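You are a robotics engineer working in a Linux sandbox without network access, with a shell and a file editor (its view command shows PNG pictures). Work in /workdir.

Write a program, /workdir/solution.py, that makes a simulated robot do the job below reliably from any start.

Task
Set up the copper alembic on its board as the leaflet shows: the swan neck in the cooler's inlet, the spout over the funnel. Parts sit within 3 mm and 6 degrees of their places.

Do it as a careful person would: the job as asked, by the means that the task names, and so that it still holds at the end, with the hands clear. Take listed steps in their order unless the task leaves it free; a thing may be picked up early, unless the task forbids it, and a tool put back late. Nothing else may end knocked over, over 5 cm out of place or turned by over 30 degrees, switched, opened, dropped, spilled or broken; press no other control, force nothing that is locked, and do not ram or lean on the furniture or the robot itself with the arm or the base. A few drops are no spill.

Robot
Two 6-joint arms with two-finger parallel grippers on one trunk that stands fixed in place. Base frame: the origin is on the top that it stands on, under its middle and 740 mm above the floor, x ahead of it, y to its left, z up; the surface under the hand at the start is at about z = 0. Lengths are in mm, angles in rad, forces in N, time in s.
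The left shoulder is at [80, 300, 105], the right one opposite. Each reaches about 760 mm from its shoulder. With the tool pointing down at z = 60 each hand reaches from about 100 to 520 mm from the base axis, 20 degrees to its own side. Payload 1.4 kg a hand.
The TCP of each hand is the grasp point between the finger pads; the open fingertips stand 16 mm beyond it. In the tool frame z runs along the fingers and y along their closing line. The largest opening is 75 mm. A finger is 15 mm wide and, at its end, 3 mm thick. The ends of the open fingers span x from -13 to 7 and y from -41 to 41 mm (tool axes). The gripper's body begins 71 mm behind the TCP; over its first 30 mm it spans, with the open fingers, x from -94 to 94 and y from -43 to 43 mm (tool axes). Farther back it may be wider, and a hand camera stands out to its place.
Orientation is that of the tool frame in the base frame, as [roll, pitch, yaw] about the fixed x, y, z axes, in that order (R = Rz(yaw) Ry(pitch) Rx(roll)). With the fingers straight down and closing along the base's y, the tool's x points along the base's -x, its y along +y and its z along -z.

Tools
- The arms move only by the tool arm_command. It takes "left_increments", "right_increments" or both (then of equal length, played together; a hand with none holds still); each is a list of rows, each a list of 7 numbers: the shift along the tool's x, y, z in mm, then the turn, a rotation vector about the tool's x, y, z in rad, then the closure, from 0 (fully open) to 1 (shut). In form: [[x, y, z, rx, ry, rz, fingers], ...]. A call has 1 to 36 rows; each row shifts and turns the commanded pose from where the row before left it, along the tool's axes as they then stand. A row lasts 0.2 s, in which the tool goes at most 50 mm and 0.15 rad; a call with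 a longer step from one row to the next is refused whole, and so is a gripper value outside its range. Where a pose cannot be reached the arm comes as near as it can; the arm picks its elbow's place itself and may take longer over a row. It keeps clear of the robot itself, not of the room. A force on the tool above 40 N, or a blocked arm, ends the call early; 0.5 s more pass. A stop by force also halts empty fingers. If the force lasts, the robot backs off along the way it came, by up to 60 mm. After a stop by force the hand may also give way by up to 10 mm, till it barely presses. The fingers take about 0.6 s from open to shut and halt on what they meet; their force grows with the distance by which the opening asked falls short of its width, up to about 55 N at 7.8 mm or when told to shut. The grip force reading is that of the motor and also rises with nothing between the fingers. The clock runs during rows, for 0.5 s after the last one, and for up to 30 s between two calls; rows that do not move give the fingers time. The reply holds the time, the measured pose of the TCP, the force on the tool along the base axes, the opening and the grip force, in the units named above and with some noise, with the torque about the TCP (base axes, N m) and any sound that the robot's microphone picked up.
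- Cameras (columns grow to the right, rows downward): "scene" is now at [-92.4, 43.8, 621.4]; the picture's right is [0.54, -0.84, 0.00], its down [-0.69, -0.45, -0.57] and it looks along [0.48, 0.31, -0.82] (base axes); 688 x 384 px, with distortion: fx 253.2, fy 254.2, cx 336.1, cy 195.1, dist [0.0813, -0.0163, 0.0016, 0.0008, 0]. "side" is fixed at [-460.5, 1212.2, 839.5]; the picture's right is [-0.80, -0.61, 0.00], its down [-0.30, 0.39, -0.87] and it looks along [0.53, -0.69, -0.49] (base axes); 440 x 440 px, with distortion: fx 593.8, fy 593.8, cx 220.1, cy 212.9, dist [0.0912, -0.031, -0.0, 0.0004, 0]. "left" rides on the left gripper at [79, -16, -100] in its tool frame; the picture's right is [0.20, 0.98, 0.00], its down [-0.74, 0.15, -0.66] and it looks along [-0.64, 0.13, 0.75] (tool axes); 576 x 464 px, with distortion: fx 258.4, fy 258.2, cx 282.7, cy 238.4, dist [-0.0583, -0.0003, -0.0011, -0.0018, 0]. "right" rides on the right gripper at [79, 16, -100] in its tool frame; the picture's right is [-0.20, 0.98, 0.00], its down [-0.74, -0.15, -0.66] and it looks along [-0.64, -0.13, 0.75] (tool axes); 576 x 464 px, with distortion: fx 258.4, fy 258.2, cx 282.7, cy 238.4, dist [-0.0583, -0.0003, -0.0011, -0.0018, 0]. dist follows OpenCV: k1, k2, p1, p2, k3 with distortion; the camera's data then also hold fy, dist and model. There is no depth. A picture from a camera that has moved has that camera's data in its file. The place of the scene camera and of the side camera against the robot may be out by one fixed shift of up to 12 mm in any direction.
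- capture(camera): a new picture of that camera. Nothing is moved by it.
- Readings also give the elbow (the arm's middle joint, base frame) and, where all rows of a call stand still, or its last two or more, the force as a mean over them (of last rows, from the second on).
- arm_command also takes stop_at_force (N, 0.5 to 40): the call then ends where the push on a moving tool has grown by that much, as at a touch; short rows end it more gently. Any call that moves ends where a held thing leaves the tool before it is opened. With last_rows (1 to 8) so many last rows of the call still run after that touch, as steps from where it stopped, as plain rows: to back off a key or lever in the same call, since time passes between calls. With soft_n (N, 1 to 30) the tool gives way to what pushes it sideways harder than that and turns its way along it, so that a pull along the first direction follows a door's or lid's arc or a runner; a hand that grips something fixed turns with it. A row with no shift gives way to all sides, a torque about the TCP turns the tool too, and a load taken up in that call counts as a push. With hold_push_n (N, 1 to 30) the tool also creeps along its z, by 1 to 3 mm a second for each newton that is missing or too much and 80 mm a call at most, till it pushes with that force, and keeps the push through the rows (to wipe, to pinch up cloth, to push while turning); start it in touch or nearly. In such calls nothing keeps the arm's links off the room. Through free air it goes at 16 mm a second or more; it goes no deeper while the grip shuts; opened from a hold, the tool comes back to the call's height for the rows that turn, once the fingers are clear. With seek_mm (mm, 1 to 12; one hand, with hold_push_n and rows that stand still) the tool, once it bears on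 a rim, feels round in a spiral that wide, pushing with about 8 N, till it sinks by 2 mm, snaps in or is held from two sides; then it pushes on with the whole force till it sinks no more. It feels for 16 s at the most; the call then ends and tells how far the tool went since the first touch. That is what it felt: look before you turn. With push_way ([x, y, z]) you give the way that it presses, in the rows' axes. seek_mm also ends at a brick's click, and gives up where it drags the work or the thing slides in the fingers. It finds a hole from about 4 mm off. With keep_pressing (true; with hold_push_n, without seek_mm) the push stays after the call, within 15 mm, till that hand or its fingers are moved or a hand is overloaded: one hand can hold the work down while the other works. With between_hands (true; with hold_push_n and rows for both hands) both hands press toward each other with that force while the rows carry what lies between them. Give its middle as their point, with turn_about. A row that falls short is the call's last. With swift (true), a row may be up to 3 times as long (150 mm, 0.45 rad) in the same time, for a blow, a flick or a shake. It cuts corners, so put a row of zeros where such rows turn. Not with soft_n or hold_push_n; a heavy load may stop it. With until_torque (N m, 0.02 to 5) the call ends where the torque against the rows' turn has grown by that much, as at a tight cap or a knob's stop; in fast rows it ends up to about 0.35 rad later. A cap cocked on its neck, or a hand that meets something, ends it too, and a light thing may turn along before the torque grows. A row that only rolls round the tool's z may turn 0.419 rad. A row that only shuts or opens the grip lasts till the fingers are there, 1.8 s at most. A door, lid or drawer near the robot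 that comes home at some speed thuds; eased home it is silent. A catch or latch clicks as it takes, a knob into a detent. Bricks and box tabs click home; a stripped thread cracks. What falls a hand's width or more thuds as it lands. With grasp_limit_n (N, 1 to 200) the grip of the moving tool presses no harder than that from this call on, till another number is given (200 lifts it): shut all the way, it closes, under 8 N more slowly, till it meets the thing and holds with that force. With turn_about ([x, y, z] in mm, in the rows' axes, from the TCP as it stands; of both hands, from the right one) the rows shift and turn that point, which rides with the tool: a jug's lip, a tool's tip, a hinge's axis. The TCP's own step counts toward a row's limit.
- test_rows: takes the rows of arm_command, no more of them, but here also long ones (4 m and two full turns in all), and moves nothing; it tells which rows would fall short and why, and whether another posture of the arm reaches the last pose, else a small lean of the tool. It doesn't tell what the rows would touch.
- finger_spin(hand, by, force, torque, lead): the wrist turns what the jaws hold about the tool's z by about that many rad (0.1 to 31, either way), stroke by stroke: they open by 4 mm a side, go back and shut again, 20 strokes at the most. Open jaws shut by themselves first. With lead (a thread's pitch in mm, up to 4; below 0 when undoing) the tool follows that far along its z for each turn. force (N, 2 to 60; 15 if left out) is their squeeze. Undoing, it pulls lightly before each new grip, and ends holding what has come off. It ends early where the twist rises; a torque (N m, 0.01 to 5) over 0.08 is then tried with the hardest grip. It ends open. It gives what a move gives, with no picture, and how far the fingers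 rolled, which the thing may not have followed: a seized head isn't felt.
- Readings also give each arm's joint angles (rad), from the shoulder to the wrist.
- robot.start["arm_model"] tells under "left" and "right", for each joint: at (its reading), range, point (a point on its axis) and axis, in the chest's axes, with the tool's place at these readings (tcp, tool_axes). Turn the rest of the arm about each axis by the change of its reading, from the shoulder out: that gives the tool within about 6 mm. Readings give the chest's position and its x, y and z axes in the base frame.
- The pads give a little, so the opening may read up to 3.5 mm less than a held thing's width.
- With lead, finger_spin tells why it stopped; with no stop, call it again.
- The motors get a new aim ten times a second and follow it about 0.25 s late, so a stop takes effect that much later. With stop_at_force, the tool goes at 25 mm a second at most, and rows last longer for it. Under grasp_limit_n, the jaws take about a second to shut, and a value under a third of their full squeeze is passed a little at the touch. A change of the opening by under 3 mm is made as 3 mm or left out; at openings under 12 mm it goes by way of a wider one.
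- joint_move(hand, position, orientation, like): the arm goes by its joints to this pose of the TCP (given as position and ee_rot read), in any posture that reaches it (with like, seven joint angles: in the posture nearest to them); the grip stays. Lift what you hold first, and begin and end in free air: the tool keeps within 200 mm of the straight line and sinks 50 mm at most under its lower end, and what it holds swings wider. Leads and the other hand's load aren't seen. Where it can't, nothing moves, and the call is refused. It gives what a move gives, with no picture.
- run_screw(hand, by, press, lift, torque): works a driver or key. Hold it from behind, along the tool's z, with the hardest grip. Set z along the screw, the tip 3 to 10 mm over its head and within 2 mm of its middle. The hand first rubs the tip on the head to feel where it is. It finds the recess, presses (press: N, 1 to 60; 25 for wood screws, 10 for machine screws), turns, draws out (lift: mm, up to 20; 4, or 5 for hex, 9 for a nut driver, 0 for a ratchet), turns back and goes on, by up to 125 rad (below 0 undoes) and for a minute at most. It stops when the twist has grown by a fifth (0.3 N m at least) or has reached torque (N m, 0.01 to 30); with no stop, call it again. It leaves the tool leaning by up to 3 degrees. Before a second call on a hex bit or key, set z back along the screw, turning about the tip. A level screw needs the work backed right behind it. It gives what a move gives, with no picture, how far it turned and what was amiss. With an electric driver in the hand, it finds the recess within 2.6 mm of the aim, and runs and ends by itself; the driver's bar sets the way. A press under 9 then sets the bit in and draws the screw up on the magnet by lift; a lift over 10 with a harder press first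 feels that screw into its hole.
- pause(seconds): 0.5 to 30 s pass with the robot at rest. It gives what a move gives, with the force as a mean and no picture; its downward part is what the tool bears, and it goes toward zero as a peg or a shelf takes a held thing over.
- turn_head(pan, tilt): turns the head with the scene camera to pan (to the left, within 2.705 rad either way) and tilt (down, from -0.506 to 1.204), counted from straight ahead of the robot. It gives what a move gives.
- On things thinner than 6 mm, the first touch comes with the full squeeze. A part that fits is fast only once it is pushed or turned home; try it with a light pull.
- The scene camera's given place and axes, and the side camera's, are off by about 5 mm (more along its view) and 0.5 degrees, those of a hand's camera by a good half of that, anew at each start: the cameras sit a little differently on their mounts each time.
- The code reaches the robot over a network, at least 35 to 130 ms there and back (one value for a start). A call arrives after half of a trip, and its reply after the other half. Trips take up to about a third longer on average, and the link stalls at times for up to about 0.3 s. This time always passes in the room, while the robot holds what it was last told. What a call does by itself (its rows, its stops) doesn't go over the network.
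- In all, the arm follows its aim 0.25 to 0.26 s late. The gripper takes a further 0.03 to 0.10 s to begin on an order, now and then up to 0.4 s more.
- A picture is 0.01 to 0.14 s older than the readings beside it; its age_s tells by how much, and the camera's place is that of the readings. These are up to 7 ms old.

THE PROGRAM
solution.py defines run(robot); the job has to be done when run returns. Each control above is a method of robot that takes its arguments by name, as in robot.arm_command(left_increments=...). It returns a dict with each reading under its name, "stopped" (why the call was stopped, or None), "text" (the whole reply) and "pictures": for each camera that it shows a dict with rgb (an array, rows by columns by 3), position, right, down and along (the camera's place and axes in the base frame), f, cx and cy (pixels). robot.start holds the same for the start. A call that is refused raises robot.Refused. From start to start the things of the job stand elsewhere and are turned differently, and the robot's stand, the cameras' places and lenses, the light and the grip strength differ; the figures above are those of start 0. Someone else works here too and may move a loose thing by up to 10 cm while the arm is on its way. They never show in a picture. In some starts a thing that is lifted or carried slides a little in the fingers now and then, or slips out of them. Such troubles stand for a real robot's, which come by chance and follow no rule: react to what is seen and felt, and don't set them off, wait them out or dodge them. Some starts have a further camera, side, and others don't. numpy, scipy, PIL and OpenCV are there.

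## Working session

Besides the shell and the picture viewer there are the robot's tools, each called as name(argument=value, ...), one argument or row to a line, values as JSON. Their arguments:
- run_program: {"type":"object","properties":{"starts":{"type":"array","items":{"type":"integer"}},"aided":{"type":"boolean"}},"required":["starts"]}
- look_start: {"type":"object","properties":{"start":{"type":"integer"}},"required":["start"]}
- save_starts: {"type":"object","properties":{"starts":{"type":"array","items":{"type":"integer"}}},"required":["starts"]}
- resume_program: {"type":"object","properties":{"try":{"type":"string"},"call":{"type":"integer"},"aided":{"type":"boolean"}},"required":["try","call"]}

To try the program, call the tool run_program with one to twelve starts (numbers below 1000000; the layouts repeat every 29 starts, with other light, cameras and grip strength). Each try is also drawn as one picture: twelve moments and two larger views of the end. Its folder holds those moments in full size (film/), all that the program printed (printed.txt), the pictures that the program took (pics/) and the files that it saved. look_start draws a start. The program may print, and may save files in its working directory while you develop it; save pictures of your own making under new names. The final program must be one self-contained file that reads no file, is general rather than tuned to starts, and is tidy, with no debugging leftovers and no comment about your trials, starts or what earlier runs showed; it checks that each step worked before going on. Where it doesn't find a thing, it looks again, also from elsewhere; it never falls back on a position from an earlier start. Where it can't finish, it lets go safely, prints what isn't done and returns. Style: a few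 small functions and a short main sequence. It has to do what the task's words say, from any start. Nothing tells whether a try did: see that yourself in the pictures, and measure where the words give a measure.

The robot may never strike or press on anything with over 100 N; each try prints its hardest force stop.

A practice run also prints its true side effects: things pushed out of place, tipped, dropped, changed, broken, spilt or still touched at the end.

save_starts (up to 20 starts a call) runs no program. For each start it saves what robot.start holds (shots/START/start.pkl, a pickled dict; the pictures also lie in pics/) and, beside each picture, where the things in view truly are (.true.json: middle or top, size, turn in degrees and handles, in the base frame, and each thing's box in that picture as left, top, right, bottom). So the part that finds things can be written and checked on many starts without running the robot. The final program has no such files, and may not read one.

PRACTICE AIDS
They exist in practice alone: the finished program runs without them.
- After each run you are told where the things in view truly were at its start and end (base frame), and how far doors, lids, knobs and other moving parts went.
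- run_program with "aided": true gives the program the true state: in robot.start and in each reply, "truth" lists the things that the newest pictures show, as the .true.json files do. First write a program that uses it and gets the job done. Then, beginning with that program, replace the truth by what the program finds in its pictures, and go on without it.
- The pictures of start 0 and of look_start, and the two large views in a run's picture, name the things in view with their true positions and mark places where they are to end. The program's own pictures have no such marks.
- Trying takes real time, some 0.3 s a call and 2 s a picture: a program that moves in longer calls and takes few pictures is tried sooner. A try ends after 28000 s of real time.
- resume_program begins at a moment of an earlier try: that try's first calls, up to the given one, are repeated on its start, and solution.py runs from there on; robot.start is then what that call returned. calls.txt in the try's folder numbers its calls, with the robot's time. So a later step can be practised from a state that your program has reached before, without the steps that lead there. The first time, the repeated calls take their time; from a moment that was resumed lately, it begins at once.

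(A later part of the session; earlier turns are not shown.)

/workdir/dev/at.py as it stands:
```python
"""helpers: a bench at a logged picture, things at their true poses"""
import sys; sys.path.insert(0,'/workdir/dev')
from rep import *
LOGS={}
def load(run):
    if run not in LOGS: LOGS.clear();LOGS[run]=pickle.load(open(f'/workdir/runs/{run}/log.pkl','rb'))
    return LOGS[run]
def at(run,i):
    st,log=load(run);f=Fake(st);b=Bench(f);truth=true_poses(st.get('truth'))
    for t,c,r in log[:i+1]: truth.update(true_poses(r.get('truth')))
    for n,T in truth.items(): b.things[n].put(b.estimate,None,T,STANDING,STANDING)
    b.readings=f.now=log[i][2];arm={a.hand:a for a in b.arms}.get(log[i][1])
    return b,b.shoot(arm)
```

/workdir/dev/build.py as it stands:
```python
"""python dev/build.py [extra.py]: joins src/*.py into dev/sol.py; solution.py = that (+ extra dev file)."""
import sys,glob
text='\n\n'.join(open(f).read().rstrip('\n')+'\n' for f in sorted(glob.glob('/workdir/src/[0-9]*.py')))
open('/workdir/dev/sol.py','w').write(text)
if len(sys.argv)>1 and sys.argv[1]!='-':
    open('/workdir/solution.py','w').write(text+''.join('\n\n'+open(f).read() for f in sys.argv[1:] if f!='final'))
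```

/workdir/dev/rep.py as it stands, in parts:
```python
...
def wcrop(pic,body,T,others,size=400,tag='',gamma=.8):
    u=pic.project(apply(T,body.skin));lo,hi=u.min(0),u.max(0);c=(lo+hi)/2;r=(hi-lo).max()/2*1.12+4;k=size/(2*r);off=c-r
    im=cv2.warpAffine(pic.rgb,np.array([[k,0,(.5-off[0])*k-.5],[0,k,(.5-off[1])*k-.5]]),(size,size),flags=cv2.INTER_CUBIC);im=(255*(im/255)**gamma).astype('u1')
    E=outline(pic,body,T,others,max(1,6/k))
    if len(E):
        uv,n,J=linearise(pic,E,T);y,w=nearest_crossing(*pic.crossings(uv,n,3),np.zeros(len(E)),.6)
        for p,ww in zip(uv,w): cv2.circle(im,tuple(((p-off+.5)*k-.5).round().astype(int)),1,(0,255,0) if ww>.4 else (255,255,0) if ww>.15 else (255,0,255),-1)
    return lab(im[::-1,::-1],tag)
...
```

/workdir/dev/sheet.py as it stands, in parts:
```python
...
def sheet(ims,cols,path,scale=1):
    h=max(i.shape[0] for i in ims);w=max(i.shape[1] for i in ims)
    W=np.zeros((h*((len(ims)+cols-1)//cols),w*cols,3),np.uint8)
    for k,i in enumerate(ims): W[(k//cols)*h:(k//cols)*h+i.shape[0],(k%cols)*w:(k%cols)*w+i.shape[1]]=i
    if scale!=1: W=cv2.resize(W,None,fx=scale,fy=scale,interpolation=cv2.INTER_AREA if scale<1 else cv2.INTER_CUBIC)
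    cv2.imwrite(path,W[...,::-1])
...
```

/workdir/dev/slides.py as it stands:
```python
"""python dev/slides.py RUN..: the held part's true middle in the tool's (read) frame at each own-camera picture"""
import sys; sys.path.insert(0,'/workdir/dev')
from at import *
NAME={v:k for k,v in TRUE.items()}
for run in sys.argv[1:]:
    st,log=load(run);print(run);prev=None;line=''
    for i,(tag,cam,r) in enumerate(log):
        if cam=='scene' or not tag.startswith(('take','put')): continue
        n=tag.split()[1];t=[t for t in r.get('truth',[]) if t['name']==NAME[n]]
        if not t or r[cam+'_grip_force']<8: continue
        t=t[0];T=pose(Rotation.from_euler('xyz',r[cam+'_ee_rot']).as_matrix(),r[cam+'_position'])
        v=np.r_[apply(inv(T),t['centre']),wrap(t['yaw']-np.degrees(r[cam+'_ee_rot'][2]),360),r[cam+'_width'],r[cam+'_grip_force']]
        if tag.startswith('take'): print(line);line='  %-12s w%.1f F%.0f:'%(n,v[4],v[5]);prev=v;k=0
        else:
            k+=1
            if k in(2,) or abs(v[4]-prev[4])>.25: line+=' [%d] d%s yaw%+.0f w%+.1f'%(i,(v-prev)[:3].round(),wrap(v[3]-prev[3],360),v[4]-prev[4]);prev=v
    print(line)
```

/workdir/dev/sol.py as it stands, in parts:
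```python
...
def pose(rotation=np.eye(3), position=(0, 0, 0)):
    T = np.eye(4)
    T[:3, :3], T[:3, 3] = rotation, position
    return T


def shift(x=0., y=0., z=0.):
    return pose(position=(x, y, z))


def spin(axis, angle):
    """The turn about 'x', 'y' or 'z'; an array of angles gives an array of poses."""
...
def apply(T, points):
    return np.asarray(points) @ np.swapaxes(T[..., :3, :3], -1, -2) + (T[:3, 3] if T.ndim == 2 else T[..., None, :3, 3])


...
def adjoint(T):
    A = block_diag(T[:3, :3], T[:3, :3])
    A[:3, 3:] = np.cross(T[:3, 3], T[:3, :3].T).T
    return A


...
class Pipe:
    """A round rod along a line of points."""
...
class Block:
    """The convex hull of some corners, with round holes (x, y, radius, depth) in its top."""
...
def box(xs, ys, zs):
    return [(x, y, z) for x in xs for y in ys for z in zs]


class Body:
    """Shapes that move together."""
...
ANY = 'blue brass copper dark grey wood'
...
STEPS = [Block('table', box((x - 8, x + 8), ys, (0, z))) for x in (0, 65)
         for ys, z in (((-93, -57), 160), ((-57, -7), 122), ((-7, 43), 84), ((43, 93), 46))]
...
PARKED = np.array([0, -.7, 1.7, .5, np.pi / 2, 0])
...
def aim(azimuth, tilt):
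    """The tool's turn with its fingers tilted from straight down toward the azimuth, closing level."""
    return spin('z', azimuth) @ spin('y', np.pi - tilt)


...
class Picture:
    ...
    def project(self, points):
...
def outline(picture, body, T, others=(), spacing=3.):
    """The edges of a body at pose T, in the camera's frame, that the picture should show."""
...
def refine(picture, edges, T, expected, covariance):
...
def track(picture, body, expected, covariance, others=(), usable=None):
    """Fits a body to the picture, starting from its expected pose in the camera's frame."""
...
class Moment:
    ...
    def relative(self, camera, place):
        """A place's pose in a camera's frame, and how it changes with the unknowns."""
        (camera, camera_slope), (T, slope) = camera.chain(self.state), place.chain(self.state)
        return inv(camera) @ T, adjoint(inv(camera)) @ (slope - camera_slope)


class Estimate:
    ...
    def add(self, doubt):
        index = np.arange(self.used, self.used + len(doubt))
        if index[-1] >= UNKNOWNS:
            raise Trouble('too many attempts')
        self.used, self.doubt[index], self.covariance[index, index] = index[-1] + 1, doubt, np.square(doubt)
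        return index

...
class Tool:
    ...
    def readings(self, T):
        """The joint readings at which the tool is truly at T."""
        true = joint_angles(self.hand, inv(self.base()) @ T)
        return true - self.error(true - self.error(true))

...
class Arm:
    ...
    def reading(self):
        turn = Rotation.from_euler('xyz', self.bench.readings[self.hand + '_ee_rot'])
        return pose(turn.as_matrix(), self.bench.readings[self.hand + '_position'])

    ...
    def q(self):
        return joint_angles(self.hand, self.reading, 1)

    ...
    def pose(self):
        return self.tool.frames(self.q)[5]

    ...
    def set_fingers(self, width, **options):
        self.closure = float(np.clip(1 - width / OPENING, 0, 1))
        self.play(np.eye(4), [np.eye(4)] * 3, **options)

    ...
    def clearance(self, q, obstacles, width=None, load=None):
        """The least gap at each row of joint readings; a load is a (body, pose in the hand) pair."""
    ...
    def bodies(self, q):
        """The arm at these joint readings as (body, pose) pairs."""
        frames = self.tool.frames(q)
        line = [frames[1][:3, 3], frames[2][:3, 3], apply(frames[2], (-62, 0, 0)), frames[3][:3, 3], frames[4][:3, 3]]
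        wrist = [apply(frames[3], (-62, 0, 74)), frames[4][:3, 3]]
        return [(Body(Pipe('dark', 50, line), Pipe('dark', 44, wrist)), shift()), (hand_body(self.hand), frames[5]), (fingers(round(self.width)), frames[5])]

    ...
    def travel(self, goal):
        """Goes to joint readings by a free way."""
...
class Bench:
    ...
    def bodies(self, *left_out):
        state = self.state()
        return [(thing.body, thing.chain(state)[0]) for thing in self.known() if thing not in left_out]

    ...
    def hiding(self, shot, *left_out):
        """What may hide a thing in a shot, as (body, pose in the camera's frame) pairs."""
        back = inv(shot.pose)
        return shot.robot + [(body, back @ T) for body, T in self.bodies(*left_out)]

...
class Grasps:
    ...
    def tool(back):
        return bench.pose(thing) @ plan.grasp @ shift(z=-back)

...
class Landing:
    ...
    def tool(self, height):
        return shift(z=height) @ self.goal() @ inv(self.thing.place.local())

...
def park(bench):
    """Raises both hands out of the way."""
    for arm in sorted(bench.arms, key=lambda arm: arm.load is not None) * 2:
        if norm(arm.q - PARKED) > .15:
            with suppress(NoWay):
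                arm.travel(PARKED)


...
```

View /tmp/a.png

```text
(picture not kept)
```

```bash
cd /workdir; export OMP_NUM_THREADS=1 OPENBLAS_NUM_THREADS=1
cat > dev/near.py <<'E'
np.set_printoptions(suppress=True,linewidth=200,precision=1)
def gap_of(bench,ql,qr,wr):
    l,r=bench.arms
    return r.clearance(qr[None],l.bodies(ql),wr)[0]
def run(robot):
    bench=Bench(robot);bench.floor=150
    for arm in bench.arms: arm.travel(np.r_[arm.q[0], PARKED[1:]])
    l,r=bench.arms;C=shift(330,0,330)
    cases=[('facing parallel',aim(-1.2,1.4),aim(1.2,1.4),14,14),('facing crossed',aim(-1.2,1.4),aim(1.2,1.4)@spin('z',1.57),50,44),
           ('right angle crossed',aim(-1.,.75),aim(1.,1.3)@spin('z',-1.57),50,44),('crossed narrow',aim(-1.2,1.4),aim(1.2,1.4)@spin('z',1.57),18,40)]
    for name,A,B,wl,wr in cases:
        try:
            park(bench);l.set_fingers(wl);r.set_fingers(wr)
            l.travel(l.tool.readings(C@A));r.travel(r.tool.readings(C@B@shift(z=-90)))
            rows=[[0,0,3,0,0,0,r.closure]]*36
            rep=robot.test_rows(right_increments=rows)
            print(name,[x for x in rep['text'].split('\n') if not x.startswith(('clock','left_','right_','chest','head'))][0][:330])
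            print('   model gaps',{k:round(gap_of(bench,l.q,r.tool.readings(r.pose@shift(z=3*k)),wr)) for k in range(12,37,2)})
        except Trouble as t: print(name,t)
E
python dev/build.py dev/near.py
```

```text
(no output)
```

run_program(
  starts=[0],
  aided=true,
)

```text
start 0: the program ran to its end; ended at 78 s after 28 calls; force stops 0; side effects: none; picture: runs/020_start0/film.png
truly, at the start (base frame, mm): still board middle [298.0, 186.0, 12.0], turned 143.0 degrees; spirit burner middle [119.0, 429.0, 26.0], turned -21.0 degrees; burner tripod middle [276.0, 440.0, 40.0], turned 126.0 degrees; copper pot middle [155.0, 590.0, 46.0], turned 11.0 degrees; herb sieve middle [342.0, 607.0, 21.0], turned 42.0 degrees; herb column middle [494.0, 528.0, 31.0], turned -95.0 degrees; cooler pillar middle [446.0, -122.0, 84.0], turned -88.0 degrees; receiver bottle middle [297.0, -243.0, 30.0], turned 92.0 degrees; small funnel middle [150.0, -36.0, 42.0], turned -69.0 degrees; coil cooler middle [305.0, -73.0, 50.0], turned 23.0 degrees; swan neck helmet middle [470.0, -76.0, 52.0], turned -63.0 degrees; still thermometer middle [171.0, -92.0, 58.0], turned -69.0 degrees; leaflet middle [605.0, 228.0, 133.0], turned -88.0 degrees; helmet rest middle [444.0, -67.0, 20.0], turned -88.0 degrees; glass rest middle [160.0, -64.0, 20.0], turned -69.0 degrees; stepped side middle [430.0, 715.0, 92.0], turned 180.0 degrees
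truly, at the end (base frame, mm): still board middle [298.0, 186.0, 12.0], turned 143.0 degrees; spirit burner middle [119.0, 429.0, 26.0], turned -21.0 degrees; burner tripod middle [276.0, 440.0, 40.0], turned 126.0 degrees; copper pot middle [155.0, 590.0, 46.0], turned 11.0 degrees; herb sieve middle [342.0, 607.0, 21.0], turned 42.0 degrees; herb column middle [494.0, 528.0, 31.0], turned -95.0 degrees; cooler pillar middle [446.0, -122.0, 84.0], turned -88.0 degrees; receiver bottle middle [297.0, -243.0, 30.0], turned 92.0 degrees; small funnel middle [150.0, -36.0, 42.0], turned -69.0 degrees; coil cooler middle [305.0, -73.0, 50.0], turned 23.0 degrees; swan neck helmet middle [470.0, -76.0, 52.0], turned -63.0 degrees; still thermometer middle [171.0, -92.0, 58.0], turned -69.0 degrees; helmet rest middle [444.0, -67.0, 20.0], turned -88.0 degrees; glass rest middle [160.0, -64.0, 20.0], turned -69.0 degrees; leaflet middle [605.0, 228.0, 133.0], turned -88.0 degrees
facing parallel every row is in reach
   model gaps {12: 24, 14: 18, 16: 14, 18: 8, 20: 4, 22: 1, 24: -1, 26: -3, 28: -4, 30: -3, 32: -4, 34: -4, 36: -6}
facing crossed every row is in reach
   model gaps {12: 16, 14: 11, 16: 6, 18: 4, 20: 6, 22: 5, 24: 5, 26: 4, 28: 4, 30: 5, 32: 5, 34: 1, 36: -3}
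right angle crossed every row is in reach
   model gaps {12: 8, 14: 2, 16: -1, 18: -2, 20: -2, 22: -3, 24: -4, 26: -8, 28: -9, 30: -9, 32: -9, 34: -13, 36: -17}
crossed narrow every row is in reach
   model gaps {12: 20, 14: 16, 16: 11, 18: 6, 20: 4, 22: 1, 24: -1, 26: 1, 28: -2, 30: -2, 32: -3, 34: -5, 36: -5}
```

```bash
cd /workdir; export OMP_NUM_THREADS=1 OPENBLAS_NUM_THREADS=1; sed -n 44,54p runs/019_start75/calls.txt; cat > /tmp/t.py <<'E'
import sys; sys.path.insert(0,'/workdir/dev')
from at import *
np.set_printoptions(precision=2)
for i in (16,17,41):
    b,shot=at('019_start75',i);l,r=b.arms
    print(i,l.q,r.q,r.reading[:3,3],r.clearance(r.q[None],l.bodies(l.q)),l.clearance(l.q[None],r.bodies(r.q)))
st,log=load('019_start75')
sheet([lab(log[i][2]['pictures'][log[i][1]]['rgb'][::-1,::-1],f'{i} {log[i][0]} {log[i][1]}') for i in (7,8,11,12,13,14,15,16,17)],3,'/tmp/a.png',.9)
E
python /tmp/t.py | cut -c1-220
```

```text
44 218.0 s arm_command
45 218.1 s capture
46 223.8 s arm_command
47 249.1 s arm_command
48 249.1 s capture
49 254.7 s arm_command
50 281.4 s arm_command
51 281.5 s capture
52 288.5 s arm_command
53 323.4 s arm_command
54 323.5 s capture
16 [1.07 0.6  0.96 0.77 0.98 0.88] [-0.   -0.7   1.69  0.51  1.57 -0.01] [ 325.7 -300.7  464. ] [40.] [40.]
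17 [ 0.05 -0.69  1.69  0.52  1.61 -0.  ] [1.86 0.57 0.62 1.23 1.89 1.24] [-75.9 200.3 280.2] [19.76] [11.41]
41 [ 0.14 -0.6   2.24  1.18  1.17 -1.84] [1.   0.88 0.36 1.25 1.75 0.47] [365.6 159.4 192.7] [34.51] [19.73]
```

View /tmp/a.png

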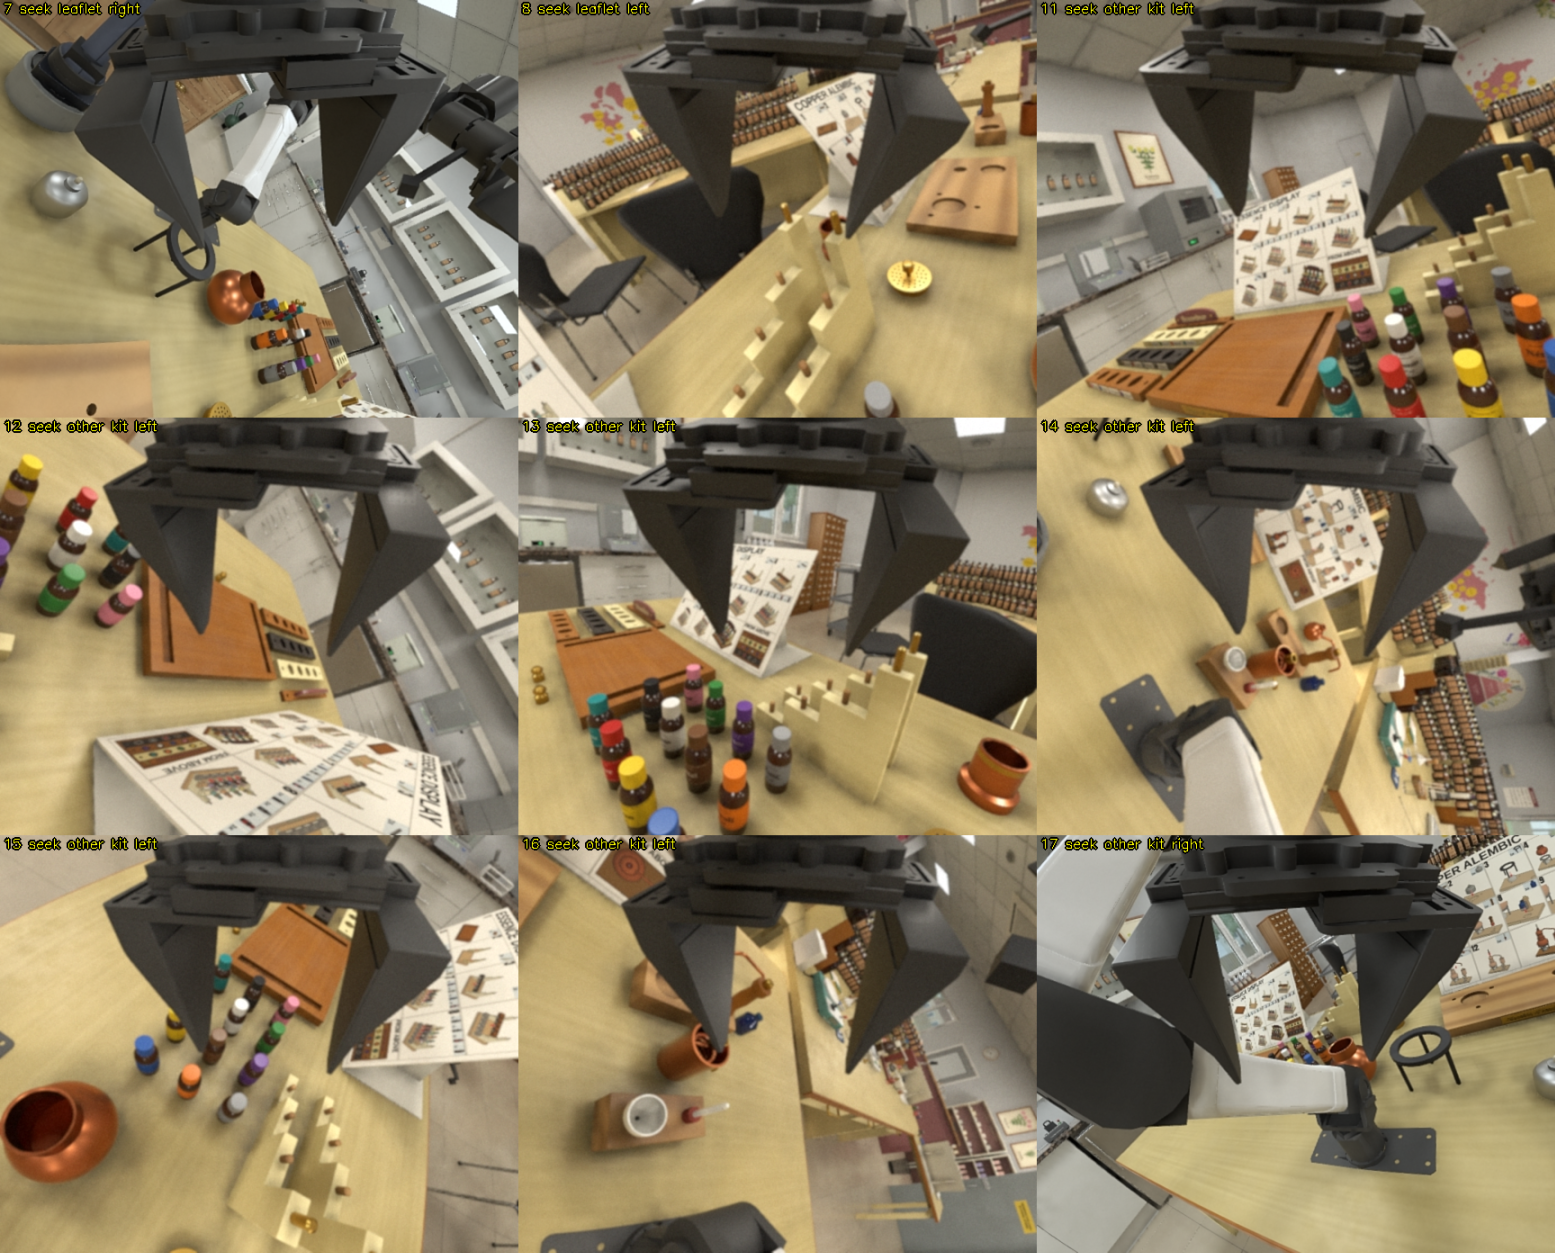

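```bash
cd /workdir; export OMP_NUM_THREADS=1 OPENBLAS_NUM_THREADS=1; cat dev/ft.py; cat > /tmp/t.py <<'E'
import sys; sys.path.insert(0,'/workdir/dev')
from at import *
ims=[]
for i in (13,15):
    b,shot=at('019_start75',i);t=b.things['other kit'];e=shot.moment.relative(shot.camera,t)[0]
    sw=adjoint(e)*np.array([10,10,10,.04,.04,.04]);m=track(shot.picture,t.body,e,sw@sw.T,b.hiding(shot,t));print(m.quality,m.count)
    ims.append(wcrop(shot.picture,t.body,m.T,b.hiding(shot,t),900))
sheet(ims,2,'/tmp/a.png',1)
tr=pickle.load(open('truth.pkl','rb'));print(list(tr))
import json,glob,collections
seen=collections.defaultdict(set)
for f in glob.glob('shots/*/pics/*.true.json'):
    L=json.load(open(f));L=L if isinstance(L,list) else L.get('things',L)
    y=[t['centre'][1] for t in L if t['name']=='stepped side']
    if y:
        for t in L:
            if t['name'] not in TRUE or (t['name']=='leaflet' and t['centre'][1]>y[0]): seen[t['name'],tuple(t['size']),t['yaw']].add((t['centre'][0],t['centre'][1]-y[0],t['centre'][2]))
for k,v in seen.items(): print(k,sorted(v)[:14])
E
python /tmp/t.py | cut -c1-420
```

```text
"""offline test of the finder on logged surveys"""
import sys; sys.path.insert(0,'/workdir/dev')
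from rep import *
import sol
TR=pickle.load(open('/workdir/truth.pkl','rb'))
def err(kind,A,B):
    m=kind.body.middle*(kind.symmetry==1 and kind.twins==1);d=apply(A,m)-apply(B,m)
    return norm(d),(np.degrees(wrap(heading(A)-heading(B),2*np.pi/kind.symmetry)) if kind.symmetry else 0)
def go(run,verbose=(),tags=('board','over')):
    st,log=pickle.load(open(f'/workdir/runs/{run}/log.pkl','rb'));f=Fake(st);b=Bench(f);shots=[];truth=true_poses(st['truth']);arms={a.hand:a for a in b.arms};out=[];t00=time.time()
    def one(n):
        t=b.things[n];G=[];w=Search.weigh
        def spy(s,g): r=w(s,g);G.append(r);return r
        Search.weigh=spy;S=Search(b,t,shots);g=S.best();ok=g.evidence>10;ok and S.accept(g);Search.weigh=w
        if n not in ('board','leaflet') and 'W' not in truth:
            W=b.pose(b.things['board'])@inv(truth['board']);truth.update({k:W@v for k,v in truth.items()});truth['W']=W
        if n not in truth: out.append(f'{n}:?{max([g.evidence for g in G],default=0):.0f}');return
        e=err(t.kind,b.pose(t),truth[n]) if ok else (999,0);good=[g.evidence for g in G if err(t.kind,g.T,truth[n])[0]<15 and (abs(err(t.kind,g.T,truth[n])[1])<12 or t.kind.twins>1)];bad=[g.evidence for g in G if err(t.kind,g.T,truth[n])[0]>40]
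        flag='!!' if e[0]>(9 if 'W' in truth else 25) or abs(e[1])>8 else ''
        out.append(f"{flag}{n[:6]}:{e[0]:.0f}{'/%.0f'%e[1] if t.kind.symmetry else ''}({g.evidence:.0f}|{max(good,default=0):.0f},{max(bad,default=0):.0f})")
        if n in verbose: print(n,[(*map(round,err(t.kind,g.T,truth[n])),round(g.evidence)) for g in G])
    for tag,cam,r in log: 
        if tag in ('survey',)+tags: truth.update(true_poses(r.get('truth')))
    for i,(tag,cam,r) in enumerate(log):
        if i>2 and tag not in tags: break
        b.readings=f.now=r;b.moment=None;shots.append(b.shoot(arms.get(cam)))
        if i==2: one('board');one('leaflet')
        if cam in arms:
            b.learn_mount(arms[cam],shots[-1]);s=b.sight(shots[-1],b.things['board']);out.append({True:'+',False:'-',None:'0'}[s])
    for n in SEARCH_ORDER:
        if not b.things[n].place: one(n)
    print(run,*out,'%.0fs'%(time.time()-t00));return b,shots,truth
if __name__=='__main__':
    for run in sys.argv[1:]:
        if run[0].isdigit(): go(run,[a.replace('_',' ') for a in sys.argv[1:]],('board',) if 'B' in sys.argv else ('board','over'))
0.2605102263086247 659.0
0.35529054663289966 460.0
['still board', 'spirit burner', 'burner tripod', 'copper pot', 'herb sieve', 'herb column', 'cooler pillar', 'receiver bottle', 'small funnel', 'coil cooler', 'swan neck helmet', 'still thermometer', 'leaflet', 'helmet rest', 'glass rest', 'stepped side', 'essence phial']
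('stepped side', (16.0, 186.0, 184.0), 180.0) [(430.0, 0.0, 92.0), (495.0, 0.0, 92.0)]
('essence phial', (28.0, 28.0, 76.0), -90.0) [(307.0, 0.0, 38.0), (369.0, 0.0, 38.0)]
```

View /tmp/a.png

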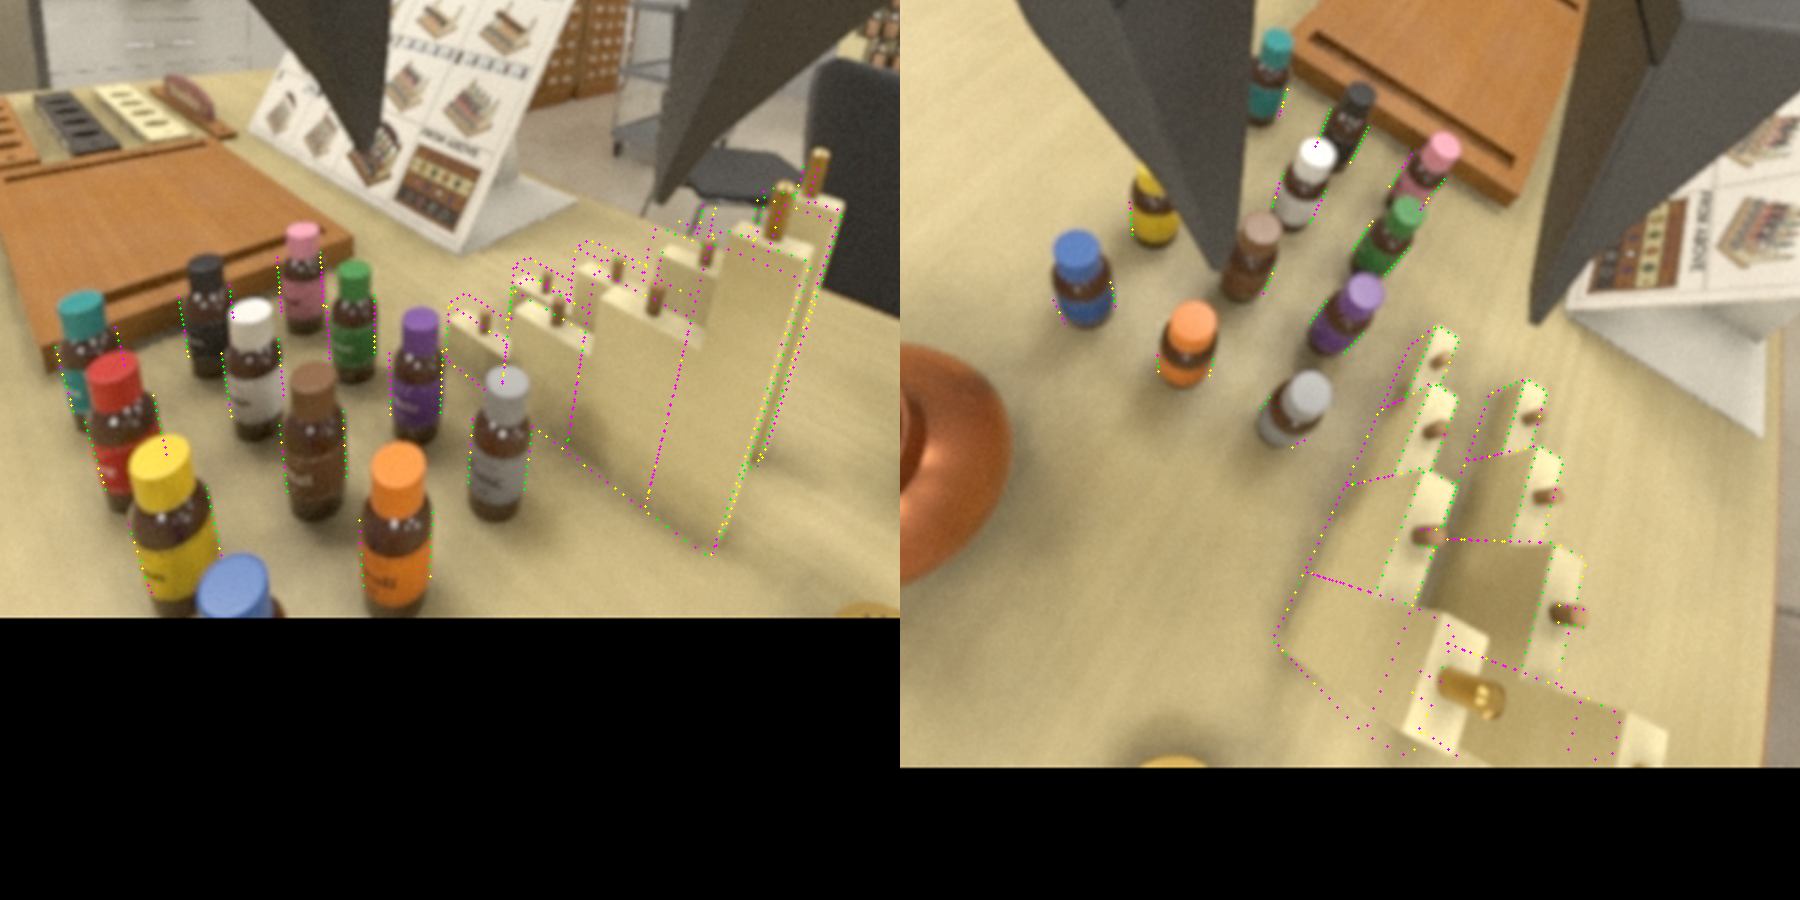

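```bash
cd /workdir; export OMP_NUM_THREADS=1 OPENBLAS_NUM_THREADS=1; cat > /tmp/t.py <<'E'
import sys; sys.path.insert(0,'/workdir/dev')
from at import *
PH=[Pipe(ANY,r,[(x,y,a),(x,y,b)]) for x in (-185,-123,-61) for y in (0,62,124,186) for r,a,b in((14,3,46),(9.5,60,75))]
body=Body(*PH);ims=[]
for i in (11,12,13,15):
    b,shot=at('019_start75',i);t=b.things['other kit'];e=shot.moment.relative(shot.camera,t)[0]
    sw=adjoint(e@shift(-123,93))*np.array([10,10,10,.04,.04,.04]);m=track(shot.picture,body,e,sw@sw.T,b.hiding(shot,t));print(m.quality,m.count)
    if i in (12,15):
      for z in (20,):
        X,Y=np.meshgrid(np.arange(-260,260,.7),np.arange(100,620,.7));P=apply(m.T,np.stack([X,Y,0*X+z],-1));u=shot.picture.project(P).astype('f4')
        im=cv2.remap(shot.picture.rgb,u,None,cv2.INTER_CUBIC)
        for g in range(-250,260,50): cv2.line(im,(int((g+260)/.7),0),(int((g+260)/.7),999),(0,255,255) if g else (255,0,0),1)
        for g in range(100,620,50): cv2.line(im,(0,int((g-100)/.7)),(999,int((g-100)/.7)),(0,255,255),1);cv2.putText(im,str(g),(2,int((g-100)/.7)+14),0,.5,(255,0,0))
        ims.append(im)
    else: ims.append(wcrop(shot.picture,body,m.T,b.hiding(shot,t),743))
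sheet(ims,2,'/tmp/a.png',1)
E
python /tmp/t.py | cut -c1-420
```

```text
0.38659801112043657 236.0
0.45987636720029046 112.0
0.4502821440848011 217.0
0.5427211824704581 127.0
```

View /tmp/a.png

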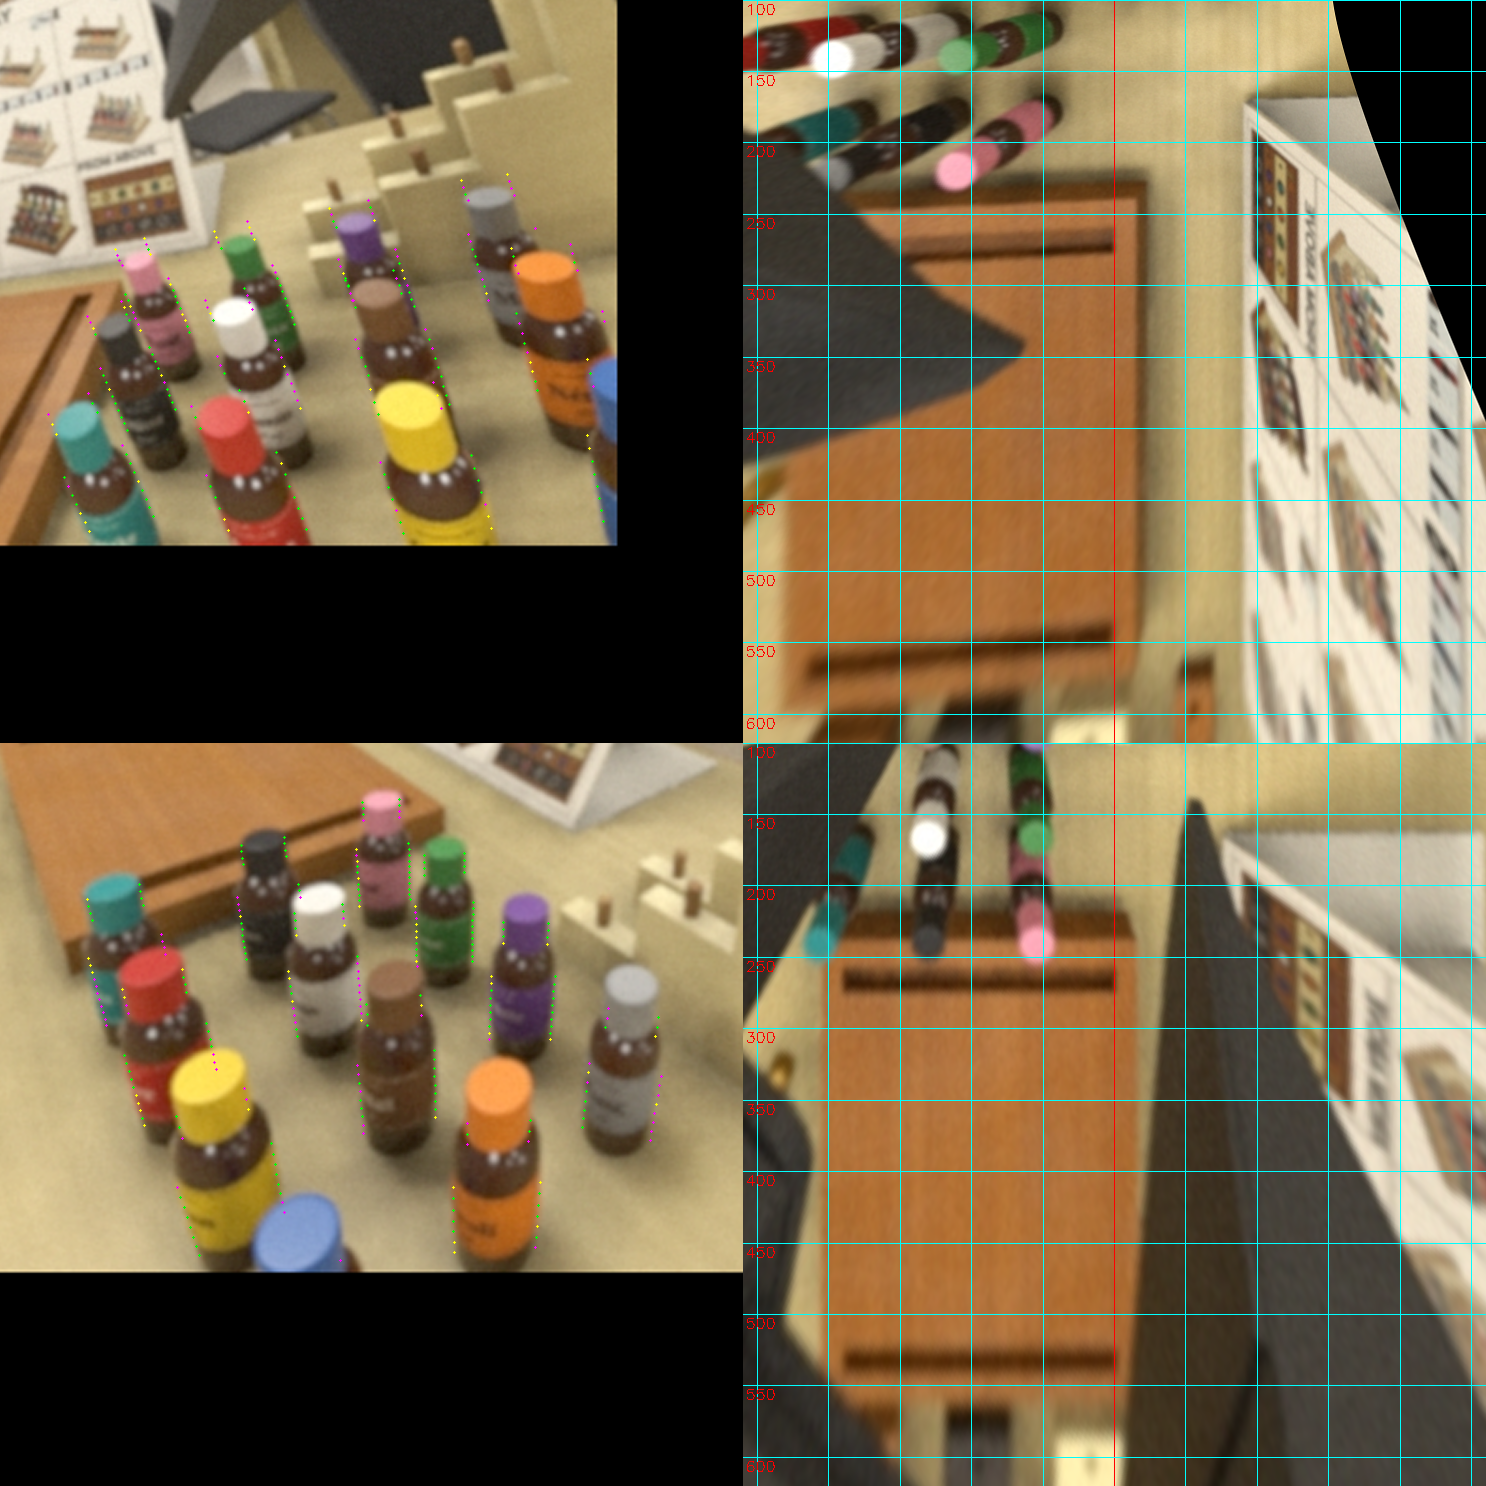

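```bash
cd /workdir; export OMP_NUM_THREADS=1 OPENBLAS_NUM_THREADS=1; cat > /tmp/t.py <<'E'
import sys; sys.path.insert(0,'/workdir/dev')
from at import *
p=dict(dy=62,dx=62,r=14,rc=9.5,x0=-205,x1=15,y0=237,y1=563,z=20)
def make(p): return Body(*[Pipe(ANY,r,[(-61-p['dx']*i,p['dy']*j,a),(-61-p['dx']*i,p['dy']*j,b)]) for i in range(3) for j in range(4) for r,a,b in((p['r'],3,46),(p['rc'],60,74))],Block('copper wood',box((p['x0'],p['x1']),(p['y0'],p['y1']),(0,p['z']))))
V=[];body=make(p)
for i in (11,12,13,15,2):
    b,shot=at('019_start75',i);t=b.things['other kit'];e=shot.moment.relative(shot.camera,t)[0]
    sw=adjoint(e@shift(-123,93))*np.array([10,10,10,.03,.03,.03]);H=b.hiding(shot,t)+[(Body(*STEPS),e)];m=track(shot.picture,body,e,sw@sw.T,H);V.append([shot.picture,m.T,H])
def score(p,keep=False):
    body=make(p);s=[]
    for v in V:
        sw=adjoint(v[1]@shift(-123,93))*np.array([3,3,3,.01,.01,.01]);E=outline(v[0],body,v[1],v[2]);m=refine(v[0],E,v[1],v[1],sw@sw.T);s.append(m.quality)
        if keep: v[1]=m.T
    return np.array(s)
for rnd,step in enumerate((2,1,1,.5)):
    for k in p:
        st=step*(.4 if k in('dx','dy','r','rc') else 2 if k=='y1' else 1)
        c=[p[k]+d*st for d in (-2,-1,0,1,2)];p[k]=c[np.argmax([score({**p,k:x}).sum() for x in c])];s=score(p,True)
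    print({k:round(v,1) for k,v in p.items()},s.round(2).tolist())
sheet([wcrop(v[0],make(p),v[1],v[2],600) for v in V],3,'/tmp/a.png',1)
E
time python /tmp/t.py | cut -c1-420
```

```text
{'dy': 61.2, 'dx': 62.8, 'r': 14.0, 'rc': 9.5, 'x0': -205, 'x1': 15, 'y0': 235, 'y1': 555, 'z': 20} [0.46, 0.48, 0.53, 0.69, 0.73]
{'dy': 61.2, 'dx': 63.2, 'r': 14.0, 'rc': 9.9, 'x0': -206, 'x1': 15, 'y0': 235, 'y1': 551, 'z': 20} [0.47, 0.47, 0.56, 0.71, 0.74]
{'dy': 61.6, 'dx': 63.6, 'r': 14.0, 'rc': 9.9, 'x0': -207, 'x1': 16, 'y0': 237, 'y1': 547, 'z': 22} [0.52, 0.63, 0.59, 0.68, 0.75]
{'dy': 61.8, 'dx': 64.0, 'r': 14.0, 'rc': 10.1, 'x0': -206.5, 'x1': 16.0, 'y0': 238.0, 'y1': 545.0, 'z': 21.0} [0.61, 0.62, 0.6, 0.7, 0.74]
real	0m27.833s
user	0m27.674s
sys	0m0.192s
```

```bash
cd /workdir; export OMP_NUM_THREADS=1 OPENBLAS_NUM_THREADS=1; sed -i 's/^p=dict.*/p=dict(dy=60,dx=62,r=14,rc=10,x0=-202,x1=14,y0=230,y1=528,z=20)/; s/for k in p:$/for k in list(p)[2:]:/; s/enumerate((2,1,1,.5))/enumerate((1,1,.5))/' /tmp/t.py; python /tmp/t.py | cut -c1-420
```

```text
{'dy': 60, 'dx': 62, 'r': 13.6, 'rc': 9.6, 'x0': -201, 'x1': 13, 'y0': 231, 'y1': 524, 'z': 21} [0.62, 0.65, 0.58, 0.72, 0.74]
{'dy': 60, 'dx': 62, 'r': 13.6, 'rc': 9.6, 'x0': -203, 'x1': 13, 'y0': 230, 'y1': 522, 'z': 21} [0.63, 0.68, 0.6, 0.71, 0.77]
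{'dy': 60, 'dx': 62, 'r': 13.6, 'rc': 9.8, 'x0': -203.0, 'x1': 12.5, 'y0': 230.0, 'y1': 522.0, 'z': 20.5} [0.63, 0.67, 0.61, 0.71, 0.77]
```

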